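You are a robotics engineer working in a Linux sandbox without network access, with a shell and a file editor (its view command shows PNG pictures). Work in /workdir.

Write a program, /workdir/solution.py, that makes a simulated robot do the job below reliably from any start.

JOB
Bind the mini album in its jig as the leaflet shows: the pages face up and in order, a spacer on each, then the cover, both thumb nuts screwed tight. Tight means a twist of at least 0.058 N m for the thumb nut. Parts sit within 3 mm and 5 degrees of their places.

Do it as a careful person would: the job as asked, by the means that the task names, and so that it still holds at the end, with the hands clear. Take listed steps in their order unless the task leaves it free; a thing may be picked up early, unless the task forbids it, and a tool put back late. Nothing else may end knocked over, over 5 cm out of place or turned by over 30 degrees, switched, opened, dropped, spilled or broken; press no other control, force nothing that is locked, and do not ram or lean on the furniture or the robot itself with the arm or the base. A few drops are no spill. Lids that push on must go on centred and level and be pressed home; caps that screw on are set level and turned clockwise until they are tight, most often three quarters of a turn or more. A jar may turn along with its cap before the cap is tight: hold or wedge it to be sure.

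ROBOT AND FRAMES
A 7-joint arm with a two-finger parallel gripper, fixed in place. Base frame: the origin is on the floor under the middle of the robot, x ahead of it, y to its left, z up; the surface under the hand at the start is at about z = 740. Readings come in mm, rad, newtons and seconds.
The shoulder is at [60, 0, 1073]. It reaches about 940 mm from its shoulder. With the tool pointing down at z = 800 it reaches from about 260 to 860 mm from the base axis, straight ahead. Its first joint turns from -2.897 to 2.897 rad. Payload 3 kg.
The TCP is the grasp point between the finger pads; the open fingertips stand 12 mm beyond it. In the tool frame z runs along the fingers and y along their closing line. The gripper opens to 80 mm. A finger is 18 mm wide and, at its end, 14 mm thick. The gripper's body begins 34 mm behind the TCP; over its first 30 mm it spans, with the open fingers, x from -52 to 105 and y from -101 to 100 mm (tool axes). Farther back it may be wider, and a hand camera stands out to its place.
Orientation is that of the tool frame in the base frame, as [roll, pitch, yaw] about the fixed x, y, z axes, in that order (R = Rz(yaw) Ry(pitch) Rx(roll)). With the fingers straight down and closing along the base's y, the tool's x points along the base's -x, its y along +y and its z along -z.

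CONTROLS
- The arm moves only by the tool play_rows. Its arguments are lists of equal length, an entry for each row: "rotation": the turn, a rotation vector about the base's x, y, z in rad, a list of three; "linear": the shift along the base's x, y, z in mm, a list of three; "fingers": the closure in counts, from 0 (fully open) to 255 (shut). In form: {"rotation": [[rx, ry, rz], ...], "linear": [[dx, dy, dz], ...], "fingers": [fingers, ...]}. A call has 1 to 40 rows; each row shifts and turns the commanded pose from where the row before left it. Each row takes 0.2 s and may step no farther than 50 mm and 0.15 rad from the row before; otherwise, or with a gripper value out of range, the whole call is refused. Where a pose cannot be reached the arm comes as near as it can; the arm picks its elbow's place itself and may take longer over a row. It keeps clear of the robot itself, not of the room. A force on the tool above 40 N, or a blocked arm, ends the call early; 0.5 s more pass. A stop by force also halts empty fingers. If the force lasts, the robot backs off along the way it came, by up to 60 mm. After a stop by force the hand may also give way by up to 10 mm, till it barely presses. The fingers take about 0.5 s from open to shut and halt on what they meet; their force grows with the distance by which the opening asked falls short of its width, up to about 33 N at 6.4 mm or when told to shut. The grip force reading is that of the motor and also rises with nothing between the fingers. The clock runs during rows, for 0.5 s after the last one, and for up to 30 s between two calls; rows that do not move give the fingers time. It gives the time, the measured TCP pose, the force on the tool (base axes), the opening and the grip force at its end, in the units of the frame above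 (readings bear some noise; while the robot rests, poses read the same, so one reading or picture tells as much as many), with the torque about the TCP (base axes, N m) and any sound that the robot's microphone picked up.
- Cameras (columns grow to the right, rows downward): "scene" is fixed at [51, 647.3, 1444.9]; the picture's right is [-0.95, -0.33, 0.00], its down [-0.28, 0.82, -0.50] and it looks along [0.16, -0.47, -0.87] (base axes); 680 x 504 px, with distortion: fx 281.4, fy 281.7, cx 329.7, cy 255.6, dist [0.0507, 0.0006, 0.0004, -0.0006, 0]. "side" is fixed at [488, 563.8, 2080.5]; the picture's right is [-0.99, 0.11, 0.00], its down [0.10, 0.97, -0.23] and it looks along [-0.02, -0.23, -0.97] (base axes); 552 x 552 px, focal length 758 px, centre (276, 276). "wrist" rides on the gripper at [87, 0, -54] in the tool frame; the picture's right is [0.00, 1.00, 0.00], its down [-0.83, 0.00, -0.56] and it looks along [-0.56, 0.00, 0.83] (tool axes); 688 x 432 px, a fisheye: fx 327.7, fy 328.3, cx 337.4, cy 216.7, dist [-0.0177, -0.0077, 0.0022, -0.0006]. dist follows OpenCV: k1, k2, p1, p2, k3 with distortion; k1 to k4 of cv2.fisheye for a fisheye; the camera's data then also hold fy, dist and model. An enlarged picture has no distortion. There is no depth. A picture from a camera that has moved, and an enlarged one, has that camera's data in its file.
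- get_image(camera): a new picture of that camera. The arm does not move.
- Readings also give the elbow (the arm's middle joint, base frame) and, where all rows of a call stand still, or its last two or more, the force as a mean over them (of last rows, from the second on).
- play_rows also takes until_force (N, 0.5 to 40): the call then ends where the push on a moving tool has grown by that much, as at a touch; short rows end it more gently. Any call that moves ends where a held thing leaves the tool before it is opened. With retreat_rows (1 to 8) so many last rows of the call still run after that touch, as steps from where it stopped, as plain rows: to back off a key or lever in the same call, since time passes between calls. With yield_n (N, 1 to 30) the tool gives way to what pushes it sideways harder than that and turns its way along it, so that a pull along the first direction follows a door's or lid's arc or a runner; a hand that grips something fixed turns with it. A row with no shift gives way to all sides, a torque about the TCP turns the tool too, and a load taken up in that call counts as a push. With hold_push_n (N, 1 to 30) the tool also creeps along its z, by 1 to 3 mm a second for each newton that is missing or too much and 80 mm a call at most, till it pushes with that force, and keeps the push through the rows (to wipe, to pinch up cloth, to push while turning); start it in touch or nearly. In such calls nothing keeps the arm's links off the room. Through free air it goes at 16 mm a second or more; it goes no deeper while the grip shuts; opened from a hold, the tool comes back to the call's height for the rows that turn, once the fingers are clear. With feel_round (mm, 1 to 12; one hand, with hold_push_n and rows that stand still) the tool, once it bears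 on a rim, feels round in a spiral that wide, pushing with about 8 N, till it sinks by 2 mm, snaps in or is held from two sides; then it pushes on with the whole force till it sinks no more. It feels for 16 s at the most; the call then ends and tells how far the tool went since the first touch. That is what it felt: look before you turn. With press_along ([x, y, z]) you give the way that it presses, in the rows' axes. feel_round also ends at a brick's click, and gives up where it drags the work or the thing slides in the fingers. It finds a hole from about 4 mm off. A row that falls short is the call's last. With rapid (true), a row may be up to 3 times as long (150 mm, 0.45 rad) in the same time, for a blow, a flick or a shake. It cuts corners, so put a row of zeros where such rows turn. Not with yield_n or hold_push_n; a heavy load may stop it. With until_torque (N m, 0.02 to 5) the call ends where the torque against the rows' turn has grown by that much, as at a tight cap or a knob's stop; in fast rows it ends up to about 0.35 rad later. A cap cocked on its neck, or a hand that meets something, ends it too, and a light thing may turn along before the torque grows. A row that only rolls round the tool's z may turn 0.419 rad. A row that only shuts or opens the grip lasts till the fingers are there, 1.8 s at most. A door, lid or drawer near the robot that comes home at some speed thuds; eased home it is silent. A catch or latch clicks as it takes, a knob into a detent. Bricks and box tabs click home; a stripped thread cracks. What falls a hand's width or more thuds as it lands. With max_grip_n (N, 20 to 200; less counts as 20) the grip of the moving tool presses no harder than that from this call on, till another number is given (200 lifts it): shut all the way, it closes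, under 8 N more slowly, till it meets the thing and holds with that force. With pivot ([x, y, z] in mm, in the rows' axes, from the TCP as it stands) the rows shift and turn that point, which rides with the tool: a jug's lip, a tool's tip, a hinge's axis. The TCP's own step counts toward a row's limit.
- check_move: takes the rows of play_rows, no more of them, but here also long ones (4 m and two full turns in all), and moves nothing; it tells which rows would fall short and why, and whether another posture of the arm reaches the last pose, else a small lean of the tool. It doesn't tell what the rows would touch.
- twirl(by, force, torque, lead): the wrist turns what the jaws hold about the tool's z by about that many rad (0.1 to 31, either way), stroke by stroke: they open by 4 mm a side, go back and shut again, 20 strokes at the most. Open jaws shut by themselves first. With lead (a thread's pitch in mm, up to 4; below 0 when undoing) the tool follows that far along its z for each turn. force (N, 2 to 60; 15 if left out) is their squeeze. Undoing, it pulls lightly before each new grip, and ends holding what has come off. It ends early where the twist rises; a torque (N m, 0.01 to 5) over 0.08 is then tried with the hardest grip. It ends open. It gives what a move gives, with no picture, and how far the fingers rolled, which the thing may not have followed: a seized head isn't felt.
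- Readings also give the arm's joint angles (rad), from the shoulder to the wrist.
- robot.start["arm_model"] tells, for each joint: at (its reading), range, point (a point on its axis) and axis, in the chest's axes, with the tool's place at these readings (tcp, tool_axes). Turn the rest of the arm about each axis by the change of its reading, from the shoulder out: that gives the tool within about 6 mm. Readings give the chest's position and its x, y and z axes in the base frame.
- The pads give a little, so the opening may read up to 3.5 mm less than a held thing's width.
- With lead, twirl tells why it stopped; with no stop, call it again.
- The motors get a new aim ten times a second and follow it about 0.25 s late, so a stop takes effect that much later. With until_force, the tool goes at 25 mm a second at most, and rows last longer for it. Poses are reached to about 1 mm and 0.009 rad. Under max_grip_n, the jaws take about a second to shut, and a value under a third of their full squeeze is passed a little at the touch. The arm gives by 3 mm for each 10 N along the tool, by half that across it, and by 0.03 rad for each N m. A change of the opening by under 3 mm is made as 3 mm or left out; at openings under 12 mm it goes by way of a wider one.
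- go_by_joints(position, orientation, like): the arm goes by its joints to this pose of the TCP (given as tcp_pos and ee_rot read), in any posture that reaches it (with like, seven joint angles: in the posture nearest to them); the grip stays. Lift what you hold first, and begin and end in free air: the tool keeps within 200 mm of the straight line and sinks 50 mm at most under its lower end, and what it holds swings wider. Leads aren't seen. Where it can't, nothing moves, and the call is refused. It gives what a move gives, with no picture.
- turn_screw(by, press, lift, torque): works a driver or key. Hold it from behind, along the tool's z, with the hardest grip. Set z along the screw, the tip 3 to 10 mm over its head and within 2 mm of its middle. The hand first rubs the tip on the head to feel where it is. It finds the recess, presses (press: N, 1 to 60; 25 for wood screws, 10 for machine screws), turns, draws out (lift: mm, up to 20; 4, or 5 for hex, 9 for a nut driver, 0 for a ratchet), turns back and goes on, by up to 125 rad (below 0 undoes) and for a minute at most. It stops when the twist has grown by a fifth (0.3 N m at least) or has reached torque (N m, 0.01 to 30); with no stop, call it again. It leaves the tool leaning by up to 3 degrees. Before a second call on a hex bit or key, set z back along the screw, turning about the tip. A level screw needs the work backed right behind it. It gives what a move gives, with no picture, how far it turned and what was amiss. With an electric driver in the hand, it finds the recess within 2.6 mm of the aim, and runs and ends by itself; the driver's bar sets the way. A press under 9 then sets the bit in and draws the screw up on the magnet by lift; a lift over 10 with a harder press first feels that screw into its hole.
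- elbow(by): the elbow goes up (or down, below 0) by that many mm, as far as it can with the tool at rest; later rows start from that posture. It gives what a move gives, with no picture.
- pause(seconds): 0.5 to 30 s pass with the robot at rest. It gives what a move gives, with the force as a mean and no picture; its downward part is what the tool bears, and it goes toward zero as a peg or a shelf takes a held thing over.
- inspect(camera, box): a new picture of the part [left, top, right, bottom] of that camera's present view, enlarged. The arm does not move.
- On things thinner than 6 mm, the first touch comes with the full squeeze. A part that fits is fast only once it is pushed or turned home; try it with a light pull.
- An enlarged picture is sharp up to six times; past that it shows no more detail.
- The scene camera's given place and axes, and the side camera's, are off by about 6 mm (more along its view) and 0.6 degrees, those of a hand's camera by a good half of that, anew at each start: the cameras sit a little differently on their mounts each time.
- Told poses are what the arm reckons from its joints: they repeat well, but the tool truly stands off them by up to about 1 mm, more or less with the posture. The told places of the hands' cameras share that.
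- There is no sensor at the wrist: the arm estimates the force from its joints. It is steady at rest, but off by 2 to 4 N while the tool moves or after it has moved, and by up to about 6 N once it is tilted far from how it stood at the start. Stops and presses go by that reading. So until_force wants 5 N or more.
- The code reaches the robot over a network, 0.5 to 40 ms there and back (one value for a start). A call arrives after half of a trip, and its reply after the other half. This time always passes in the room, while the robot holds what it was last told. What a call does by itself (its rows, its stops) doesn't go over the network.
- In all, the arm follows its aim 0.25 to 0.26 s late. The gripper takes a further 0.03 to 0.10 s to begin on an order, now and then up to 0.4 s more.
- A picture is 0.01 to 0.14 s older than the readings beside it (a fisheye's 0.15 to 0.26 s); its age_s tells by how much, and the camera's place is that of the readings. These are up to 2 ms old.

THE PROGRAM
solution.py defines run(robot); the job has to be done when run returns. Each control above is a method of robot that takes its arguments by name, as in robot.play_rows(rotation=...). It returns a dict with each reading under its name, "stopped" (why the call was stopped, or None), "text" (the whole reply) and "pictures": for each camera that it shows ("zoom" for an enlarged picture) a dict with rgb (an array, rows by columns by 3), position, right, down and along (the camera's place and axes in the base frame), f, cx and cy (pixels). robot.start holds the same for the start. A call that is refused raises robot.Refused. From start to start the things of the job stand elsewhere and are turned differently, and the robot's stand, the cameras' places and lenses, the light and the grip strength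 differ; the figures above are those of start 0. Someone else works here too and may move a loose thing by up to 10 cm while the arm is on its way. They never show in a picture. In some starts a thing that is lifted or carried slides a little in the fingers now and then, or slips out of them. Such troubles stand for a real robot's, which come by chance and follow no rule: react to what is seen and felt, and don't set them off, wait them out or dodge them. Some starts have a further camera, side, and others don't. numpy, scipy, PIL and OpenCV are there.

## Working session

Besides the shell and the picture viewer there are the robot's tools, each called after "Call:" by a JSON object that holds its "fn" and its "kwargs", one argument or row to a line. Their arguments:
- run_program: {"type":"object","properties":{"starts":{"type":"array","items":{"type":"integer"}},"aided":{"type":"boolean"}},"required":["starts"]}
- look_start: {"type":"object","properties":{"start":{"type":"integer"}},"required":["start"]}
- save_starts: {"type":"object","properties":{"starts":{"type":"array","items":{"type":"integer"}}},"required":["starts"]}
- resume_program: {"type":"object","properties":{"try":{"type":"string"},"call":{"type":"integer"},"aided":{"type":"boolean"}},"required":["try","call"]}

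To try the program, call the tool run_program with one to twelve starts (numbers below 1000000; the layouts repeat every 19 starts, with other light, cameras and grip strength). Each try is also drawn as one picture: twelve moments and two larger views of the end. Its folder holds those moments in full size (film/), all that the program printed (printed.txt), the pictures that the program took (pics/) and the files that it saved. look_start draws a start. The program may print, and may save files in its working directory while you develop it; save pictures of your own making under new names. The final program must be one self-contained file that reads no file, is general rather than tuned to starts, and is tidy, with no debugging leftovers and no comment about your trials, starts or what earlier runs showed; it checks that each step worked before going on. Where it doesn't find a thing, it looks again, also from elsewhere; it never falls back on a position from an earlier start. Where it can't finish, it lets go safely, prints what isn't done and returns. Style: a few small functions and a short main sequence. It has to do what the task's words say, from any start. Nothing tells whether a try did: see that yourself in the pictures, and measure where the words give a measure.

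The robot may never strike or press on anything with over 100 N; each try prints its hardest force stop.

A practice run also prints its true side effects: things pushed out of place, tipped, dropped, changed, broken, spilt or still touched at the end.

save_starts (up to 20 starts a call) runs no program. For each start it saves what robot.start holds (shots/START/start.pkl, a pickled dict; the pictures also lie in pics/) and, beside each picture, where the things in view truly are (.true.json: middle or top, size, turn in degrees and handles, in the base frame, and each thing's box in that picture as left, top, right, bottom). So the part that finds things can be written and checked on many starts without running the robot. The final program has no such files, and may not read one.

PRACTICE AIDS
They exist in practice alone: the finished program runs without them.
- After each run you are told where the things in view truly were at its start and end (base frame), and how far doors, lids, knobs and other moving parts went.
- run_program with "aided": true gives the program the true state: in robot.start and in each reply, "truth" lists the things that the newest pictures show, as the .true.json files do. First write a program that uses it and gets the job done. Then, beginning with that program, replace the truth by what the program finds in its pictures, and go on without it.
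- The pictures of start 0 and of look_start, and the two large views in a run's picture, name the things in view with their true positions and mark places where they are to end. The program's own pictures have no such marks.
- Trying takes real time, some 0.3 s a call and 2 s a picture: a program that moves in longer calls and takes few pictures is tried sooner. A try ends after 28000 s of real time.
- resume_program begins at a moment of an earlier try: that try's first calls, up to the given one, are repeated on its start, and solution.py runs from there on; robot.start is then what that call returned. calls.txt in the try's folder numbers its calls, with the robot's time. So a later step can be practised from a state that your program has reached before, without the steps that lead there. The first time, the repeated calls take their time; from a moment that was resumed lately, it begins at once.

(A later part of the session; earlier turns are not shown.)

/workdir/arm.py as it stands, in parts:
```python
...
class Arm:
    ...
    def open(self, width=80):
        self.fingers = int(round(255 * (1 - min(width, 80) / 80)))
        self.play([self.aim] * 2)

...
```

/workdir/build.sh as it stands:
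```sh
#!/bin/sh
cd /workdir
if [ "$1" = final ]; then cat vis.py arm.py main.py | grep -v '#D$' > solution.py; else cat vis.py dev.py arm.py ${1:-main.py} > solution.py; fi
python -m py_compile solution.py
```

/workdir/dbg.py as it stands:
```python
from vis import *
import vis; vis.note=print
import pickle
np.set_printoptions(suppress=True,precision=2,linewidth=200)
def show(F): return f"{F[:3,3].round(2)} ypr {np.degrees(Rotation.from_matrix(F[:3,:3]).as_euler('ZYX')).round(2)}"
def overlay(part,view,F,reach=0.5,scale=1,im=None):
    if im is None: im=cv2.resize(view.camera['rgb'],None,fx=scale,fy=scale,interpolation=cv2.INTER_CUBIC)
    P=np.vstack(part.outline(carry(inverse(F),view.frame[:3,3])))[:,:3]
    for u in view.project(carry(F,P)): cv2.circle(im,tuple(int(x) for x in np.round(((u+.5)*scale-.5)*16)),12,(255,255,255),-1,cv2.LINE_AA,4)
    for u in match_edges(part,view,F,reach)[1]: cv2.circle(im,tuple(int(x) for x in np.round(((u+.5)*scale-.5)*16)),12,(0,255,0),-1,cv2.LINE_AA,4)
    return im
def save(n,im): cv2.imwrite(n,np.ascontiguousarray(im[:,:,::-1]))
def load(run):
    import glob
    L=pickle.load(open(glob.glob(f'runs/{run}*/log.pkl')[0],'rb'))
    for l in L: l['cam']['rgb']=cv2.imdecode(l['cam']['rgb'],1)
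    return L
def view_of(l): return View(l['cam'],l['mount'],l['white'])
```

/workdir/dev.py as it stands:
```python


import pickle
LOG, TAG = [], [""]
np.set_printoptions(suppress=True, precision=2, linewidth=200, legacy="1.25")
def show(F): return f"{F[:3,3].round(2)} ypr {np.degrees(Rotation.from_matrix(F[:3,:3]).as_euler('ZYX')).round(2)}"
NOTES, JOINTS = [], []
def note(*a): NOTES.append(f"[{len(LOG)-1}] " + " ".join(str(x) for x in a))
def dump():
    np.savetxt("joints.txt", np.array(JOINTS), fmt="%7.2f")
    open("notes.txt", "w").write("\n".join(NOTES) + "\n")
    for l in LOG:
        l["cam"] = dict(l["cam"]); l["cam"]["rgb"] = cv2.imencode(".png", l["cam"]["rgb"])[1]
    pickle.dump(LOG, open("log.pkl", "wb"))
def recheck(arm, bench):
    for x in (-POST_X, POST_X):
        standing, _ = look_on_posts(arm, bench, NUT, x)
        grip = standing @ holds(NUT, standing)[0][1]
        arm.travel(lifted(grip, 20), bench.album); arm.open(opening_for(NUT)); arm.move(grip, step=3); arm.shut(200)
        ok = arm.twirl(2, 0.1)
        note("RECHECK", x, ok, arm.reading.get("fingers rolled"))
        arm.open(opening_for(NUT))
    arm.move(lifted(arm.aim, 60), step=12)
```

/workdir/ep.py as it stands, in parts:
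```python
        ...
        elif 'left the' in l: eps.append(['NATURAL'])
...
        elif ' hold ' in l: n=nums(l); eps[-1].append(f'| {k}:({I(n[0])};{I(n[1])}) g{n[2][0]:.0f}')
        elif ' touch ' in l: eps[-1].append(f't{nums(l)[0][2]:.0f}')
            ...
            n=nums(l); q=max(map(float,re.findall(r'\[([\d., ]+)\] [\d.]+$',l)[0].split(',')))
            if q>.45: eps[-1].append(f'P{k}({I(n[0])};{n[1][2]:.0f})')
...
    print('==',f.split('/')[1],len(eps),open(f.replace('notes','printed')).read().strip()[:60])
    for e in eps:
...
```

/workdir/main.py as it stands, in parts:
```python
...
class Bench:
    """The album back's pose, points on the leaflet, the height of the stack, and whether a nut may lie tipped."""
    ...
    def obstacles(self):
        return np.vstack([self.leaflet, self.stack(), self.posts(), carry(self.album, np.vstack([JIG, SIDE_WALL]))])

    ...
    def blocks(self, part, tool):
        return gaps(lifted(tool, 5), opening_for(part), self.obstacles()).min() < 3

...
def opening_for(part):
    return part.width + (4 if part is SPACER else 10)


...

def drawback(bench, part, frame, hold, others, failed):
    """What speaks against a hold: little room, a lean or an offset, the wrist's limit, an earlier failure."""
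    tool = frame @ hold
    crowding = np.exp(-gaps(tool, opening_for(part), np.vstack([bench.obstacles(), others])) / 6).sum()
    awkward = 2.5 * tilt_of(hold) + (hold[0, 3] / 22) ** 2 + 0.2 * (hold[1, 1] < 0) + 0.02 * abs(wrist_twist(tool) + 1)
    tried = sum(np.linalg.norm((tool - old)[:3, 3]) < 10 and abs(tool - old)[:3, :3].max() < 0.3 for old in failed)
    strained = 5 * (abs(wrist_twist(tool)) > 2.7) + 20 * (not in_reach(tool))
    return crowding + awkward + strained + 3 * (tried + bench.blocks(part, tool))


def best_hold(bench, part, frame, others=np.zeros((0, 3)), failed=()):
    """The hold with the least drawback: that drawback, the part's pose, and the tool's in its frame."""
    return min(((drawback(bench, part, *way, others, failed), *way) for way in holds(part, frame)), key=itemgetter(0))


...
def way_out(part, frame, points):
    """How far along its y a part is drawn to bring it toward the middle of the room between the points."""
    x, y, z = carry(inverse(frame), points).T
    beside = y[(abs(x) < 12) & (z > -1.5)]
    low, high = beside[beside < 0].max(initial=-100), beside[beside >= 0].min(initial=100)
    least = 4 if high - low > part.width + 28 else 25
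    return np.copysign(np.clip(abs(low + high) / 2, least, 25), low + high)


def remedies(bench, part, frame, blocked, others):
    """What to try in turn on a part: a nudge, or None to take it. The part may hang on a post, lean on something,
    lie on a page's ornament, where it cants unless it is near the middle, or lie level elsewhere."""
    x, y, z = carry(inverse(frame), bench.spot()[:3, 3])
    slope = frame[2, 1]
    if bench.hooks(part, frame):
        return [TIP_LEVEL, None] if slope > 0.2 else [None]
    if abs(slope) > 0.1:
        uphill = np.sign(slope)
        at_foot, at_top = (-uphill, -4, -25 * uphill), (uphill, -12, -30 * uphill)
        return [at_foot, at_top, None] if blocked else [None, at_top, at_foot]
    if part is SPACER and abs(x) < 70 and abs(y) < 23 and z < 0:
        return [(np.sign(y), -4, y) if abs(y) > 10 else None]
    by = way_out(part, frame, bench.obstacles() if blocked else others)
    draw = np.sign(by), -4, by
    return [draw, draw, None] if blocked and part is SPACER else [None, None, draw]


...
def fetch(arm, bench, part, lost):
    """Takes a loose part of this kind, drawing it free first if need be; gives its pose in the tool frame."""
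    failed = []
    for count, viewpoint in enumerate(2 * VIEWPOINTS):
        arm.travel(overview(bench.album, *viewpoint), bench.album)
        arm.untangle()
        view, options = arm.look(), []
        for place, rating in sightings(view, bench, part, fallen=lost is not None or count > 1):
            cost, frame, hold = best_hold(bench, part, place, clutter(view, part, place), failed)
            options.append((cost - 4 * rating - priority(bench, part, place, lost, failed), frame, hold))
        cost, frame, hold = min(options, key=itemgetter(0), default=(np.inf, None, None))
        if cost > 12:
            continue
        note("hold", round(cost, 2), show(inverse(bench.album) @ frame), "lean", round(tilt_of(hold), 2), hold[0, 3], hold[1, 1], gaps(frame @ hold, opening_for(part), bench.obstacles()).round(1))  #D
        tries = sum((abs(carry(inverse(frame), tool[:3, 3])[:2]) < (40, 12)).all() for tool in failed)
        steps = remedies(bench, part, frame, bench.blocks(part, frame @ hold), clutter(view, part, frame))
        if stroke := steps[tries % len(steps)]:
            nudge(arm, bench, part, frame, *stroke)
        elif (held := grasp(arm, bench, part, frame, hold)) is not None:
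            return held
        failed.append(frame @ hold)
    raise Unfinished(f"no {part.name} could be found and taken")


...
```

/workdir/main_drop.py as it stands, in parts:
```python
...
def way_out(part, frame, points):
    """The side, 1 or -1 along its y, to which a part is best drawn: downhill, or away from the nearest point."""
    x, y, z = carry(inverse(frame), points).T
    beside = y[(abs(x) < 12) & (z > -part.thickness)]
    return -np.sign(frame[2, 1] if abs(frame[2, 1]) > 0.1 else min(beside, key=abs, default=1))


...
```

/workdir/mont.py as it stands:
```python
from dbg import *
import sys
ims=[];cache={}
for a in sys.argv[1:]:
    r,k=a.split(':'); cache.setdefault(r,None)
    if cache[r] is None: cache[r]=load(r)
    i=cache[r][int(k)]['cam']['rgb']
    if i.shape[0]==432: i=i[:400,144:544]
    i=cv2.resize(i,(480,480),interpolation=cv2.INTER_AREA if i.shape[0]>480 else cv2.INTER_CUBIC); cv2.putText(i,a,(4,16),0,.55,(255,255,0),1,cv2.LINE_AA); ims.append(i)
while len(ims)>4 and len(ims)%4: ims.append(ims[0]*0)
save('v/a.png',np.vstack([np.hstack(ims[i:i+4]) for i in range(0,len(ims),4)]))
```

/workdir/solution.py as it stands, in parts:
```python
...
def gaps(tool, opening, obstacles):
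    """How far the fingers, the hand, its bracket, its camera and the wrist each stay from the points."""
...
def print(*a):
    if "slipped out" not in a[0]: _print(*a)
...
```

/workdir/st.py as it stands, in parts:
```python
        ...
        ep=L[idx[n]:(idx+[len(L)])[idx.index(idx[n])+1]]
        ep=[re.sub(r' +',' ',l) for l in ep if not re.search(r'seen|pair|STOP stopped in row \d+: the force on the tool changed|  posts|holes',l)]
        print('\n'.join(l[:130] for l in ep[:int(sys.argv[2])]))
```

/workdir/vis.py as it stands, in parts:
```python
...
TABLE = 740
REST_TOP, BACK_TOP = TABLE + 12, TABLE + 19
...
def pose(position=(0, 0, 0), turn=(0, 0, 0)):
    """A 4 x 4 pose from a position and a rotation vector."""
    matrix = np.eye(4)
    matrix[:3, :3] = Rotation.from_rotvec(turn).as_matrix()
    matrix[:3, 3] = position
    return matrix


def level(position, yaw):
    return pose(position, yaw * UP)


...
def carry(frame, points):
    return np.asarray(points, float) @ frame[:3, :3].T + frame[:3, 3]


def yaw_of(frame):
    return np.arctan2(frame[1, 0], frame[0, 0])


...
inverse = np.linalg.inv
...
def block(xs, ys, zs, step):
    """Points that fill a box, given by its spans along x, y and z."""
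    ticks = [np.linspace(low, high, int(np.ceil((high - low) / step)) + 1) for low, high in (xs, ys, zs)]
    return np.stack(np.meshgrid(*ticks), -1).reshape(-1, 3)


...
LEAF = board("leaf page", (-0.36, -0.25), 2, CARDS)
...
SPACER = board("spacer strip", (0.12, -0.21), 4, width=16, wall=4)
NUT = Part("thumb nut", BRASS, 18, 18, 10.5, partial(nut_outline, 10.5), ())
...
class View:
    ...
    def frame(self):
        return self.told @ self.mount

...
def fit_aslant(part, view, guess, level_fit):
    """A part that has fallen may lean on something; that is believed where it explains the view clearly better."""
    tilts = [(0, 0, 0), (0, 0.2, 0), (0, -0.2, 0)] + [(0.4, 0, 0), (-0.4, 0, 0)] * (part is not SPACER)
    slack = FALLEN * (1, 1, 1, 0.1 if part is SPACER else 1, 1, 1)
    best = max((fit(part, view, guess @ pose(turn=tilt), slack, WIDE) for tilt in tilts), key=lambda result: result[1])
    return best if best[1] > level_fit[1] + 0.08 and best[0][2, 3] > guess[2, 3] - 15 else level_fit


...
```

```bash
cd /workdir && python - <<'E'
t=open('ep.py').read()
t=t.replace("        elif not eps: continue\n","        elif not eps or eps[-1][-1]=='OK': continue\n")
t=t.replace("{n[1][2]:.0f})')\n","{n[1][2]:.0f})')\n            if q>.45 and abs(n[0][2])<2.5 and eps[-1][-2]=='.': eps[-1].append('OK')\n")
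open('ep.py','w').write(t)
E
python ep.py 063 4
```

```text
== 063_start228 6 Stopped: no spacer strip could be found and taken
  spacer strip 8 -2 P41(0,0,-2;-0) | 42:(-1,67,-7;-1,-11,1) g-3 t-8 s25 | 43:(-5,-181,-4;8,0,0) g98 G0.... P49(0,0,0;0) OK
== 063_start229 7 all layers on
  spacer strip 14 98 | 50:(-12,-83,-4;3,0,0) g12 G4 F20 | 52:(-11,-84,0;3,0,0) g13 G3 F20 | 54:(-11,-83,-4;3,0,0) g10 t1 s-25 | 55:(-29,-66,-3;2,0,0) g-4 t0 s-25 | 56:(-10,-115,-1;11,0,0) g38 G3 F19 | 58:(-11,-116,-4;11,0,0) g41 G4 F19 | 60:(-9,-115,-2;11,0,0) g38 t0 s25 | 61:(-14,-92,0;11,0,0) g18 G5 F20 | 63:(-14,-91,-2;11,0,0) g19 G4 F19 | 65:(-32,-70,-3;14,0,0) g4 G3 F19 | 67:(-15,-91,4;11,0,0) g21 t-6 s4 | 68:(-25
  spacer strip 20 102 | 106:(-31,-75,-1;17,0,0) g3 G3 F19 | 108:(-31,-75,-2;17,0,0) g8 G3 F19 | 110:(-2,-84,-2;20,0,0) g11 G3 F19 | 112:(-31,-74,-2;16,0,0) g7 t0 s7 | 113:(-3,-84,-1;19,0,0) g11 G5 F19 | 115:(-32,-68,1;12,0,0) g-2 t-3 s-25 | 116:(-28,-92,-2;11,0,0) g18 t-0 s25 | 117:(2,-107,-4;18,0,0) g34 G0.... P123(0,0,0;-0) OK
  spacer strip 26 16 | 131:(-4,5,32;2,-1,0) g-1 t2 s-13 | 132:(3,3,18;-7,-23,2) g-6 t17 s-25 | 133:(1,-65,-14;-15,0,0) g-6 t14 s-25 | 135:(-8,-89,-4;-12,0,0) g13 G1.... P141(0,0,-1;-0) OK
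  album cover 30 42 | 145:(38,-16,25;-1,0,0) g-5 G14 F67 | 147:(39,-19,34;-1,0,0) g0 G3 F67 | 149:(42,-14,23;-1,0,0) g-4 t19 s25 | 150:(37,-21,31;0,3,-2) g-6 G15 F68 | 152:(40,-19,25;0,0,0) g-6 G2........................... | 182:(37,-19,28;-1,0,0) g-6 G16 F68 | 184:(38,-21,35;-1,0,0) g2 G3 F68 | 186:(36,-20,33;0,5,1) g2 t8 s4 | 187:(37,-17,29;-2,0,0) g-5 G15 F68 | 189:(40,-16,23;-1,0,0) g-4 G2...... P197(-1,0,-1;-1) O
== 063_start230 5 all layers on
  butterfly page 18 -3 P64(-2,-2,11;30) t-2 s0 P65(-2,-2,11;30) t-2 s0 P66(0,-2,11;30) G0..... P73(0,0,0;1) OK
== 063_start231 7 Stopped: the spacer strip is not down on the posts
  star page 6 -2 P28(-4,1,19;42) t-12 s0 | 30:(1,-11,9;0,0,0) g-2 G3 F67 | 32:(1,-10,9;0,0,0) g-1 G3 F67 | 34:(1,-11,9;0,0,0) g-1 t-0 s4 | 35:(1,-10,9;0,0,0) g-1 G2.... P41(0,0,0;0) OK
  NATURAL P78(0,1,11;29) t-1 s0 P79(0,0,11;30) t-2 s0 P80(0,-3,11;29) G1..... P87(0,0,0;1) OK
  spacer strip 20 44 | 91:(-6,-25,26;-6,0,0) g-2 t2 s17 | 92:(-8,-8,13;-5,7,0) g-7 t15 s25 | 93:(-1,12,15;-9,-13,-1) g-6 G2 F3 | 95:(1,16,26;-3,3,0) g-1 G0 F3 | 97:(-36,-231,-3;-17,0,0) g137 G0.... P103(0,-1,4;-0) G3 F20 P105(0,-1,4;-0) G4 F20 P107(0,-1,4;-0) G4 F20 P109(0,-1,4;-0) G3 F19 P111(0,-1,4;-0) G4 F20 P113(0,-1,4;-0)
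== 063_start232 7 Stopped: no spacer strip could be found and taken
  heart page 0 33 | 12:(-33,-6,12;0,0,0) g6 G9 F68 | 14:(-34,-7,15;0,0,29) g-7 t-11 s-30 | 15:(-32,-11,3;2,0,0) g-0 t4 s4 | 16:(-34,-11,7;2,0,0) g-5 G0..... P23(0,0,0;0) OK
  leaf page 12 46 | 56:(-38,-24,10;1,0,0) g-6 G32 F67 | 58:(-43,-21,3;1,0,0) g-4 G32 F68 | 60:(-39,-25,16;1,0,0) g0 t-3 s4 | 61:(-39,-20,10;1,0,0) g-6 G2.... P67(0,0,0;-0) OK
  butterfly page 18 64 | 78:(82,3,21;8,24,20) g1 t9 s-25 | 79:(85,1,21;8,24,21) g3 t-3 s-30 | 80:(89,-6,12;10,20,8) g2 t5 s-25 | 81:(95,-25,6;5,19,2) g2 G1.... P87(0,0,0;1) OK
  flower page 24 0 P101(0,1,0;-0) | 102:(-1,89,-13;3,0,0) g19 t-1 s4 | 104:(-2,88,-6;3,0,0) g19 t-8 s5 | 113:(1,92,-3;3,0,0) g18 G1 F0
== 063_start233 8 all layers on
  heart page 0 0 | 12:(0,3,26;-2,0,49) g-7 t-12 s0 | 13:(-3,-15,11;-3,0,0) g1 G6 F67 | 15:(-3,-13,3;-3,0,0) g-1 t3 s4 | 16:(-4,-12,6;-3,0,0) g3 G1.... P22(1,0,1;0) OK
  leaf page 12 4 P54(-3,-5,12;35) t-1 s0 P55(-3,-5,12;34) t-0 s0 P56(-3,-6,12;34) G5 F68 P58(-3,-6,12;34) t-12 s0 | 60:(-3,-12,15;-1,0,0) g-0 G1.... P66(0,0,0;-0) OK
```

```bash
cd /workdir && grep -B3 'passed its limit' runs/063_start233/notes.txt | sed -E 's/stopped in row//; s/ +/ /g' | cut -c1-150; grep -E ' hold ' runs/063_start228/notes.txt | grep -E '^\[42\]' | cut -c1-140; grep -E '^\[(102|113)\] hold' runs/063_start232/notes.txt | cut -c1-140; tail -40 runs/063_start228/notes.txt | grep -E 'True|pair' | cut -c1-100 | tail -3
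```

```text
[60] hold -10.07 [ -3.27 -11.64 14.96] ypr [-1.08 0.01 0.11] lean 0.0 0.0 1.0 [-0.5 15.5 26.5 29.5 98.5]
[61] close leaf page 0.88 [442.29 358.63 772.41] ypr [-46.19 -0.08 -0.22]
[61] at grip [-0.2 0.4 1.1] [-1.5, 0.7, 5.6]
[61] STOP 1: the force on the tool passed its limit at 40 N (the readings are from af [442.7, 358.9, 782.4] [-1.4, 0.8, 1.2] 57.4 556.0
[42] hold -9.9 [-1.44 67.34 -6.56] ypr [ -0.79 -11.44   1.04] lean 0.0 0.0 1.0 [-2.8  3.5 21.9 13.8 65.2]
[102] hold 8.11 [ -1.21  89.47 -12.74] ypr [2.66 0.04 0.09] lean 0.0 14.0 -1.0 [ 19.  -13.8  34.9  34.8  41.6]
[113] hold 5.26 [ 1.12 92.46 -2.67] ypr [2.51 0.04 0.09] lean 0.0 14.0 -1.0 [ 18.5 -11.   35.8  37.7  44.8]
[105]   pair [ -1.33 102.03  -8.82] ypr [-173.22    0.     -0.03]
[106]   seen 0.92 0.99 True [  0.19 103.32 -11.67] ypr [8.33 3.36 0.03]
[106]   pair [ -1.02 106.08 -15.04] ypr [-173.99    0.     -0.03]
```

```bash
cd /workdir && python - <<'E'
t=open('main.py').read()
def sub(a,b):
    global t
    assert t.count(a)==1,a; t=t.replace(a,b)
sub('''def drawback(bench''','''def crowding(part, tool, points):
    return np.exp(-gaps(tool, opening_for(part), points) / 6).sum()


def drawback(bench''')
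sub('''    crowding = np.exp(-gaps(tool, opening_for(part), np.vstack([bench.obstacles(), others])) / 6).sum()
''','''    crowded = crowding(part, tool, np.vstack([bench.obstacles(), others]))
''')
sub("return crowding + awkward","return crowded + awkward")
sub("def remedies(bench, part, frame, blocked, others):","def remedies(bench, part, frame, hold, others):")
sub("    slope = frame[2, 1]\n","    slope, blocked = frame[2, 1], bench.blocks(part, frame @ hold)\n")
i=t.index('    if part is SPACER and abs(x) < 70 and abs(y) < 23'); j=t.index('    draw = np.sign(by)')
t=t[:i]+'''    if abs(x) < 70 and abs(y) < 23 and z < 10:
        by, blocked = y + np.sign(y), abs(y) > 10
    elif blocked:
        by = min(np.linspace(-25, 25, 8), key=lambda s: crowding(part, frame @ pose((0, s, 0)) @ hold, bench.obstacles()))
    else:
        by = way_out(part, frame, others)
'''+t[j:]
sub("remedies(bench, part, frame, bench.blocks(part, frame @ hold), clutter","remedies(bench, part, frame, hold, clutter")
sub('''        by = min(np.linspace(-25, 25, 8), key=lambda s: crowding(part, frame @ pose((0, s, 0)) @ hold, bench.obstacles()))
''','''        shifts, points = np.linspace(-25, 25, 8), bench.obstacles()
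        by = min(shifts, key=lambda shift: crowding(part, frame @ pose((0, shift, 0)) @ hold, points))
''')
sub("(z > -1.5)]","(z > -part.thickness)]")
open('main.py','w').write(t)
t=open('vis.py').read()
sub("    return best if best[1] > level_fit[1] + 0.08 and best[0][2, 3] > guess[2, 3] - 15 else level_fit\n",
"""    lowest = guess[2, 3] - 3 if guess[2, 3] > BACK_TOP else TABLE - 2
    return best if best[1] > level_fit[1] + 0.08 and best[0][2, 3] > lowest else level_fit
""")
open('vis.py','w').write(t)
E
./build.sh; cat > t63.py <<'E'
from solution import *
A=level((500,0,759),-np.pi/2)
for h in (2,20):
  b=Bench(A,carry(A,block((-200,200),(185,300),(0,200),20)),h)
  for part,p,yaw in [(SPACER,(-14,-57,-3),0),(SPACER,(-30,-66,-3),.4),(SPACER,(-30,-62,-15),.2),(SPACER,(-6,-44,4),0),(SPACER,(-6,-38,4),0),(SPACER,(0,60,-15),0),(SPACER,(0,90,-15),0),(LEAF,(-64,-78,-17),0),(LEAF,(-30,-65,0),0),(NUT,(0,60,-8),0),(NUT,(0,170,-8),0)]:
    c,f,hold=best_hold(b,part,A@level(p,yaw))
    print(h,part.name,p,round(yaw_of(inverse(A)@f),1),b.blocks(part,f@hold),[s and round(s[2]) for s in remedies(b,part,f,hold,np.zeros((1,3)))],end=' | ')
  print()
E
python t63.py
```

```text
2 spacer strip (-14, -57, -3) 0.0 True [-25, -25, None] | 2 spacer strip (-30, -66, -3) 0.4 False [None, None, 4] | 2 spacer strip (-30, -62, -15) 0.2 True [-25, -25, None] | 2 spacer strip (-6, -44, 4) 0.0 False [None, None, 4] | 2 spacer strip (-6, -38, 4) 0.0 False [None, None, 4] | 2 spacer strip (0, 60, -15) 0.0 True [18, 18, None] | 2 spacer strip (0, 90, -15) 0.0 True [-11, -11, None] | 2 leaf page (-64, -78, -17) 0.0 True [None, None, -25] | 2 leaf page (-30, -65, 0) 0.0 True [None, None, -25] | 2 thumb nut (0, 60, -8) 1.6 False [None, None, 4] | 2 thumb nut (0, 170, -8) 1.6 True [None, None, -4] | 
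20 spacer strip (-14, -57, -3) 0.0 True [-25, -25, None] | 20 spacer strip (-30, -66, -3) 0.4 False [None, None, 4] | 20 spacer strip (-30, -62, -15) 0.2 True [-25, -25, None] | 20 spacer strip (-6, -44, 4) 0.0 True [-25, -25, None] | 20 spacer strip (-6, -38, 4) 0.0 True [-25, -25, None] | 20 spacer strip (0, 60, -15) 0.0 True [18, 18, None] | 20 spacer strip (0, 90, -15) 0.0 True [-11, -11, None] | 20 leaf page (-64, -78, -17) 0.0 True [None, None, -25] | 20 leaf page (-30, -65, 0) 0.0 True [None, None, -25] | 20 thumb nut (0, 60, -8) 1.6 False [None, None, 4] | 20 thumb nut (0, 170, -8) 1.6 True [None, None, -4] | 
```

```bash
cd /workdir && (cat main.py stage2.py; echo "SEED = 2") > main_stage.py; ./build.sh main_stage.py; cp main.py main_v064.py; cp vis.py vis_v064.py; cp arm.py arm_v064.py; echo ok
```

```text
ok
```

Call:
{"fn": "run_program", "kwargs": {
  "starts": [228,231,232],
  "aided": true
}}

```text
start 228: the program ran to its end; ended at 1145 s after 575 calls; force stops 1, the hardest at 40 N; side effects: none; picture: runs/064_start228/film.png
truly, at the start (base frame, mm): heart page middle [331.0, 414.0, 755.0], turned -29.0 degrees; spacer strip middle [408.0, 176.0, 754.0], turned -37.0 degrees; star page middle [570.0, 105.0, 755.0], turned -64.0 degrees; spacer strip middle [428.0, 204.0, 754.0], turned -37.0 degrees; leaf page middle [285.0, 337.0, 755.0], turned -32.0 degrees; spacer strip middle [449.0, 231.0, 754.0], turned -37.0 degrees; butterfly page middle [726.0, 193.0, 755.0], turned -58.0 degrees; spacer strip middle [469.0, 258.0, 754.0], turned -37.0 degrees; flower page middle [377.0, 491.0, 755.0], turned -33.0 degrees; spacer strip middle [489.0, 285.0, 754.0], turned -37.0 degrees; album cover middle [648.0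, 149.0, 753.0], turned -60.0 degrees; thumb nut middle [436.0, 554.0, 746.0], turned 18.0 degrees; thumb nut middle [597.0, 430.0, 746.0], turned 108.0 degrees
truly, at the end (base frame, mm): heart page middle [560.0, 329.0, 762.0], turned -45.0 degrees; spacer strip middle [575.0, 344.0, 774.0], turned -45.0 degrees; star page middle [559.0, 329.0, 768.0], turned -45.0 degrees; spacer strip middle [574.0, 344.0, 763.0], turned -45.0 degrees; leaf page middle [560.0, 329.0, 774.0], turned -45.0 degrees; spacer strip middle [575.0, 344.0, 780.0], turned -45.0 degrees; butterfly page middle [560.0, 329.0, 779.0], turned -45.0 degrees; spacer strip middle [520.0, 291.0, 742.0], turned -45.0 degrees; flower page middle [560.0, 329.0, 789.0], turned -45.0 degrees; spacer strip middle [575.0, 344.0, 769.0], turned -45.0 degrees; album cover middle [648.0, 149.0, 753.0], turned -60.0 degrees; thumb nut middle [436.0, 554.0, 746.0], turned 18.0 degrees; thumb nut middle [597.0, 430.0, 746.0], turned 108.0 degrees; album back middle [560.0, 329.0, 778.0], turned -45.0 degrees; spacer rest middle [431.0, 212.0, 746.0], turned -37.0 degrees; page rest middle [648.0, 149.0, 746.0], turned -61.0 degrees
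Stopped: no spacer strip could be found and taken

start 231: the program ran to its end; ended at 945 s after 489 calls; force stops 1, the hardest at 184 N; side effects: none; picture: runs/064_start231/film.png
truly, at the start (base frame, mm): heart page middle [-13.0, 483.0, 755.0], turned 13.0 degrees; spacer strip middle [180.0, 317.0, 754.0], turned -17.0 degrees; star page middle [410.0, 399.0, 755.0], turned -12.0 degrees; spacer strip middle [190.0, 350.0, 754.0], turned -17.0 degrees; leaf page middle [3.0, 395.0, 755.0], turned 10.0 degrees; spacer strip middle [200.0, 382.0, 754.0], turned -17.0 degrees; butterfly page middle [439.0, 577.0, 755.0], turned -6.0 degrees; spacer strip middle [209.0, 415.0, 754.0], turned -17.0 degrees; flower page middle [-30.0, 572.0, 755.0], turned 9.0 degrees; spacer strip middle [219.0, 448.0, 754.0], turned -17.0 degrees; album cover middle [425.0, 488.0, 753.0], turned -8.0 degrees; thumb nut middle [105.0, 447.0, 746.0], turned 7.0 degrees; thumb nut middle [230.0, 587.0, 746.0], turned -69.0 degrees; spacer rest middle [200.0, 382.0, 746.0], turned -17.0 degrees; album back middle [213.0, 528.0, 778.0], turned 0.0 degrees; page rest middle [-13.0, 483.0, 746.0], turned 11.0 degrees
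truly, at the end (base frame, mm): heart page middle [213.0, 529.0, 762.0], turned 0.0 degrees; spacer strip middle [213.0, 549.0, 786.0], turned 0.0 degrees; star page middle [213.0, 529.0, 768.0], turned 0.0 degrees; spacer strip middle [213.0, 549.0, 780.0], turned 0.0 degrees; leaf page middle [213.0, 528.0, 773.0], turned 0.0 degrees; spacer strip middle [213.0, 549.0, 774.0], turned 0.0 degrees; butterfly page middle [213.0, 529.0, 779.0], turned 0.0 degrees; spacer strip middle [213.0, 549.0, 763.0], turned 0.0 degrees; flower page middle [213.0, 529.0, 785.0], turned 0.0 degrees; spacer strip middle [213.0, 549.0, 769.0], turned 0.0 degrees; album cover middle [213.0, 528.0, 791.0], turned 0.0 degrees; thumb nut middle [105.0, 447.0, 746.0], turned 7.0 degrees; thumb nut middle [230.0, 587.0, 746.0], turned -69.0 degrees; album back middle [213.0, 528.0, 778.0], turned 0.0 degrees; spacer rest middle [199.0, 380.0, 746.0], turned -17.0 degrees; leaflet middle [178.0, 758.0, 873.0], turned 4.0 degrees
all layers on

start 232: the program ran to its end; ended at 792 s after 442 calls; force stops 0; side effects: album back was pushed out of place; picture: runs/064_start232/film.png
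truly, at the start (base frame, mm): heart page middle [333.0, 427.0, 755.0], turned -39.0 degrees; spacer strip middle [375.0, 146.0, 754.0], turned -26.0 degrees; star page middle [584.0, 44.0, 755.0], turned -57.0 degrees; spacer strip middle [390.0, 177.0, 754.0], turned -26.0 degrees; leaf page middle [275.0, 359.0, 755.0], turned -42.0 degrees; spacer strip middle [405.0, 207.0, 754.0], turned -26.0 degrees; butterfly page middle [729.0, 151.0, 755.0], turned -51.0 degrees; spacer strip middle [420.0, 238.0, 754.0], turned -26.0 degrees; flower page middle [392.0, 495.0, 755.0], turned -43.0 degrees; spacer strip middle [435.0, 268.0, 754.0], turned -26.0 degrees; album cover middle [656.0, 98.0, 753.0], turned -53.0 degrees; thumb nut middle [656.0, 275.0, 746.0], turned -68.0 degrees; thumb nut middle [500.0, 120.0, 746.0], turned 55.0 degrees; page rest middle [656.0, 98.0, 746.0], turned -54.0 degrees; spacer rest middle [405.0, 207.0, 746.0], turned -26.0 degrees; album back middle [524.0, 293.0, 778.0], turned -45.0 degrees
truly, at the end (base frame, mm): 
Stopped: the butterfly page is not down on the posts
```

```bash
cd /workdir && python ep.py 064 3
```

```text
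== 064_start228 6 Stopped: no spacer strip could be found and taken
  spacer strip 2 52 | 19:(-4,-33,5;7,0,0) g-0 G1 | 22:(-4,-41,5;8,0,0) g-0 G1 F0 | 24:(-5,-182,-4;8,0,0) g99 G1.... P30(0,0,0;0) OK
  star page 6 -2 P33(-2,2,19;42) t-12 s0 | 35:(0,-11,9;0,0,0) g-1 G3 F68 | 37:(0,-10,9;0,0,0) g-1 G3 F67 | 39:(0,-11,9;0,0,0) g-1 t-0 s3 | 40:(0,-11,8;0,0,0) g-1 G2.... P46(0,0,0;-0) OK
  spacer strip 8 -2 P49(0,0,-2;-0) | 50:(2,70,-8;-3,-9,1) g-0 t-7 s3 | 51:(-19,-81,-1;8,0,0) g9 G1.... P57(-1,0,0;-0) OK
  spacer strip 14 3 | 68:(-5,26,18;1,0,0) g-3 t28 s25 | 69:(4,26,18;-2,0,0) g-3 t20 s25 | 70:(8,23,16;-1,0,0) g-3 G0.............. | 87:(-4,5,20;2,0,0) g-2 t2 s-13 | 88:(-6,-3,16;3,3,0) g-1 G1.... P94(0,0,1;-0) OK
  butterfly page 18 -3 P97(-4,-2,11;30) t-2 s0 | 99:(-3,-11,21;0,0,0) g-1 G2.... P105(0,0,0;0) OK
== 064_start231 7 all layers on
  spacer strip 2 1 | 20:(0,3,9;-8,0,0) g-0 t0 s-12 | 21:(-1,-8,10;-7,0,0) g0 G0.... P27(0,0,1;-0) OK
  star page 6 -2 P30(-4,-2,18;40) t-12 s0 | 32:(-3,-13,10;-1,0,0) g-1 G2.... P38(0,0,0;-0) OK
  leaf page 12 33 | 50:(-29,-19,12;1,0,0) g-4 G2 F51 | 52:(-33,-18,6;2,0,0) g-6 G3 F68 | 54:(-31,-20,16;2,0,0) g1 t-4 s11 | 55:(-31,-15,11;1,0,0) g-4 G32 F67 | 57:(-32,-16,16;1,0,0) g1 G1...... P65(0,0,0;-0) OK
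  spacer strip 14 89 | 69:(-12,-68,-4;-6,0,0) g-2 t1 s-25 | 70:(-15,-149,-5;-17,0,0) g63 G1.... P76(0,0,0;-0) OK
  butterfly page 18 1 P79(1,-3,11;30) t-12 s0 | 81:(2,-12,22;0,0,0) g0 G1.... P87(0,0,0;0) OK
  spacer strip 20 44 | 91:(-5,-26,26;-5,0,0) g-2 t2 s19 | 92:(-4,-9,25;-5,0,0) g-3 G0.... P98(0,0,0;0) OK
== 064_start232 5 Stopped: the butterfly page is not down on the posts
  spacer strip 2 -2 | 22:(2,66,-5;5,10,1) g-4 t-10 s3 | 23:(-13,-177,-5;18,0,0) g84 G0.... P29(0,0,0;0) OK
  leaf page 12 46 | 50:(-40,-24,10;1,0,0) g-5 G32 F67 | 52:(-43,-22,4;1,0,0) g-5 G32 F67 | 54:(-41,-25,16;2,0,0) g0 t-3 s17 | 55:(-40,-20,10;1,0,0) g-6 G5 F67 | 57:(-40,-22,15;0,0,0) g0 G2.... P63(0,0,0;-0) OK
  butterfly page 18 64 | 74:(83,2,23;8,24,20) g-0 noclose | 76:(71,59,14;84,25,0) g14 G1.............. | 93:(70,57,1;85,9,-1) g-1 G2............ | 108:(2,-1,22;0,18,0) g4 G0.. P112(1,-3,-1;23) OK
```

```bash
cd /workdir && for s in 231 228; do grep -B3 -A1 'passed its limit' runs/064_start$s/notes.txt | sed -E 's/stopped in row//; s/ +/ /g' | cut -c1-170; done; grep -h 'passed its limit' runs/*/notes.txt | sed -E 's/.*limit at ([0-9]+) N.*/\1/' | sort -n | uniq -c | tr '\n' ';'; python mont.py 064_start231:51 064_start231:53 064_start232:75 064_start232:78
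```

```text
[50] hold -8.57 [-28.91 -19.32 11.67] ypr [ 1.27 -0.05 0.11] lean 0.0 0.0 1.0 [-3.8 12.2 23.2 26.2 95.2]
[51] close leaf page 0.95 [183.69 508.42 771.97] ypr [ 0.96 -3.5 0.58]
[51] at grip [0.1 0.2 2.1] [-0.7, -2.4, 5.8]
[51] STOP 1: the force on the tool passed its limit at 184 N (the readings are from a [182.9, 508.1, 783.6] [0.9, -1.5, 1.2] 51.6 370.6
[51] GRASP FAILED 51.6
[20] holes 3.8 4.4 [530.44 310.44 766.57] ypr [-38.46 0. 0. ]
[20] BY HOLES
[20] at grip [ 0.1 -0.5 0. ] [2.0, 0.1, -0.6]
[20] STOP 1: the force on the tool passed its limit at 40 N (the readings are from af [508.8, 327.6, 775.3] [0.9, -0.7, 0.1] 14.0 118.5
[21] posts [-0.2 0.84 -0. ] 1.0
     19 40;      1 41;      1 48;      1 54;      1 56;      1 57;      1 84;      1 184;
```

View /workdir/v/a.png

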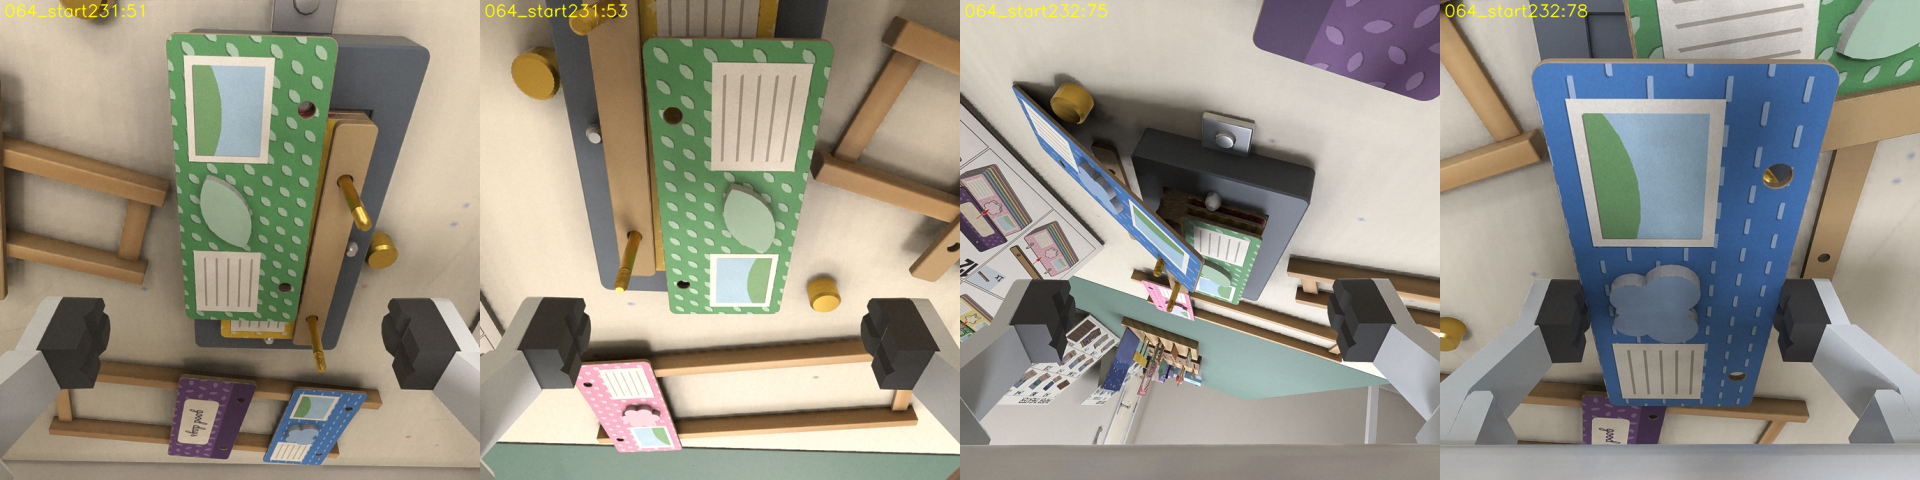

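```bash
cd /workdir && wc -l vis.py arm.py main.py && cat build.sh && cat arm.py
```

```text
  476 vis.py
  163 arm.py
  518 main.py
 1157 total
#!/bin/sh
cd /workdir
if [ "$1" = final ]; then cat vis.py arm.py main.py | grep -v '#D$' > solution.py; else cat vis.py dev.py arm.py ${1:-main.py} > solution.py; fi
python -m py_compile solution.py


# ---- Moving ----

SHOULDER = (60, 0, 1073)
CROSSING = 835
FINGERTIP = 12
ZOOM = [184, 70, 494, 420]


class Unfinished(Exception):
    """The job cannot be taken further."""


class Slipped(Unfinished):
    def __str__(self):
        return "a part slipped out of the fingers"


def hand_over(frame, offset=(0, 0, 0)):
    """The tool pose with the fingers pointing at the face of `frame` and closing along its y."""
    return frame @ pose(offset, (0, np.pi, 0))


def backed(tool, by):
    return tool @ pose(-by * UP)


def at_crossing(tool):
    return lifted(tool, max(0, CROSSING - tool[2, 3]))


def wrap(angle):
    return (angle + np.pi) % (2 * np.pi) - np.pi


def wrist_twist(tool):
    """About how far the last joint stands from the middle of its range at this tool pose."""
    return wrap(yaw_of(tool) + np.pi - np.arctan2(tool[1, 3], tool[0, 3] - SHOULDER[0]) - np.pi / 4)


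def in_reach(tool):
    """The wrist lies 207 mm behind the TCP and 88 mm to any side; the stretched arm brings it 719 mm out."""
    x, y, z = carry(inverse(backed(tool, 207)), SHOULDER)
    return np.hypot(np.hypot(x, y) - 88, z) < 714


def gaps(tool, opening, obstacles):
    """How far the fingers, the hand, its bracket, its camera and the wrist each stay from the points."""
    x, y, z = carry(inverse(tool), obstacles).T
    boxes = [(-9, 9, opening / 2, opening / 2 + 14, FINGERTIP), (-21, 21, -102, 102, -37), (-52, 0, -16, 16, -48),
             (0, 110, -25, 25, -51), (-45, 45, -45, 45, -120)]
    return np.array([np.max([back - x, x - front, inner - abs(y), abs(y) - outer, z - end], 0).min()
                     for back, front, inner, outer, end in boxes])


def path(start, end, step, twist):
    """Poses along a straight line, turning the short way unless the wrist's `twist` leaves no room for it."""
    shift = end[:3, 3] - start[:3, 3]
    spin = wrap(yaw_of(end) - yaw_of(start))
    twist += spin + wrap(wrist_twist(end) - wrist_twist(start) - spin)
    spin += wrap(twist) - twist
    lean = Rotation.from_matrix((pose(turn=spin * UP) @ start)[:3, :3].T @ end[:3, :3]).as_rotvec()
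    count = int(np.ceil(max(np.linalg.norm(shift) / step, (abs(spin) + np.linalg.norm(lean)) / 0.14) - 0.01))
    poses = []
    for part in np.linspace(0, 1, count + 1)[1:]:
        poses.append(pose(turn=part * spin * UP) @ start @ pose(turn=part * lean))
        poses[-1][:3, 3] = start[:3, 3] + part * shift
    return poses


class Arm:
    """Keeps track of the commanded pose, the fingers and the wrist camera's corrections."""

    def __init__(self, robot):
        self.robot, self.reading = robot, robot.start
        self.aim, self.fingers, self.mount, self.white = self.tool, 0, np.eye(4), None

    @property
    def tool(self):
        return pose(self.reading["tcp_pos"], Rotation.from_euler("xyz", self.reading["ee_rot"]).as_rotvec())

    def play(self, poses, **options):
        """One row for each pose; False if the call ended early. What is rounded off a row goes into the next."""
        for first in range(0, len(poses), 40):
            shifts, turns = [], []
            for target in poses[first:first + 40]:
                shifts.append(np.round(target[:3, 3] - self.aim[:3, 3], 1))
                turns.append(np.round(Rotation.from_matrix(target[:3, :3] @ self.aim[:3, :3].T).as_rotvec(), 3))
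                position = self.aim[:3, 3] + shifts[-1]
                self.aim = pose(turn=turns[-1]) @ self.aim
                self.aim[:3, 3] = position
            self.reading = self.robot.play_rows(rotation=np.array(turns).tolist(), linear=np.array(shifts).tolist(),
                                                fingers=[self.fingers] * len(turns), **options)
            JOINTS.append((len(LOG) - 1, self.reading["clock"], *self.reading["tcp_pos"], *self.reading["joint angles"], *self.reading["elbow"], *(self.tool - self.aim)[:3, 3]))  #D
            if self.reading["stopped"] or "out of reach" in self.reading["text"]:
                note("STOP", (self.reading["stopped"] or self.reading["text"].split("out of reach")[1])[:90], self.reading["tcp_pos"], self.reading["force"], self.reading["width"], self.reading["clock"])  #D
                self.aim = self.tool
                if "left the tool" in self.reading["text"]:
                    raise Slipped
                return False
        return True

    def move(self, *targets, step=35, rest=3, **options):
        """Goes through the targets. Coming to rest in free air, it draws its record of the aim toward the reading."""
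        poses, twist = [], -self.reading["joint angles"][6] - np.pi / 4
        for start, end in zip((self.aim, *targets), targets):
            poses += path(start, end, step, twist)
        arrived = self.play(poses + [targets[-1]] * rest, **options)
        error = inverse(self.aim) @ self.tool
        if rest and np.linalg.norm(error[:3, 3]) < 1.2:
            self.aim = self.aim @ pose(0.3 * error[:3, 3], 0.3 * Rotation.from_matrix(error[:3, :3]).as_rotvec())
        return arrived

    def rise(self, album):
        """Up to the crossing height; where the arm's reach ends on the way, slantwise toward the album."""
        top = at_crossing(self.aim)
        if self.move(top, step=12, rest=0):
            return True
        way = np.array([*(album - top)[:2, 3], 0])
        return not self.reading["stopped"] and self.move(pose(way / 4) @ top, step=12, rest=0)

    def travel(self, target, album):
        """Up over the posts, across in front of the leaflet, and down."""
        if not self.rise(album):
            return False
        ends = self.aim, at_crossing(target)
        fronts = [pose(min(0, 30 - (inverse(album) @ end)[1, 3]) * album[:3, 1]) @ end for end in ends]
        return self.move(*fronts, ends[1], target)

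    def untangle(self):
        """High in the air, brings back the plain posture if the elbow has swung aside or the wrist has flipped."""
        joints, (x, y, z), angles = (self.reading[name] for name in ("joint angles", "tcp_pos", "ee_rot"))
        if abs(joints[2]) > 1 and z > 1000 or abs(joints[4]) > 2 and z > 900:
            heading = np.arctan2(y, x - SHOULDER[0])
            like = [heading, 0, 0, joints[3], 0, abs(joints[5]), -wrist_twist(self.tool) - np.pi / 4]
            with suppress(self.robot.Refused):
                self.reading = self.robot.go_by_joints(position=[x, y, z], orientation=angles, like=like)
            note("UNTANGLE", joints, self.reading["joint angles"], self.reading["stopped"], (self.tool - self.aim)[:3, 3].round(1))  #D
            self.aim = self.tool

    def open(self, width=80):
        self.fingers = int(round(255 * (1 - min(width, 80) / 80)))
        self.play([self.aim] * 2)

    def shut(self, force=20):
        self.fingers = 255
        self.play([self.aim] * 2, max_grip_n=force)
        return self.reading["width"]

    def twirl(self, by, torque):
        """Screws what stands between the jaws; True if the twist rose to the torque."""
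        self.reading = self.robot.twirl(by=by, lead=PITCH, torque=torque)
        self.aim, self.fingers = self.tool, int(255 * (1 - self.reading["width"] / 80))
        note("twirl", torque, self.reading["stopped"], self.reading.get("fingers rolled"), self.reading["tcp_pos"], self.reading["force"], self.reading["width"], self.reading["joint angles"][6], "CRACK" * ("crack" in self.reading["text"]))  #D
        if "hold nothing" in self.reading["text"]:
            raise Slipped
        return "rose to the torque" in self.reading["text"]

    def look(self, box=None):
        reply = self.robot.inspect(camera="wrist", box=box) if box else self.robot.get_image(camera="wrist")
        LOG.append(dict(cam=reply["pictures"]["zoom" if box else "wrist"], tool=self.tool, aim=self.aim.copy(), mount=self.mount, white=self.white, tag=TAG[0]))  #D
        return View(reply["pictures"]["zoom" if box else "wrist"], self.mount, self.white)
```

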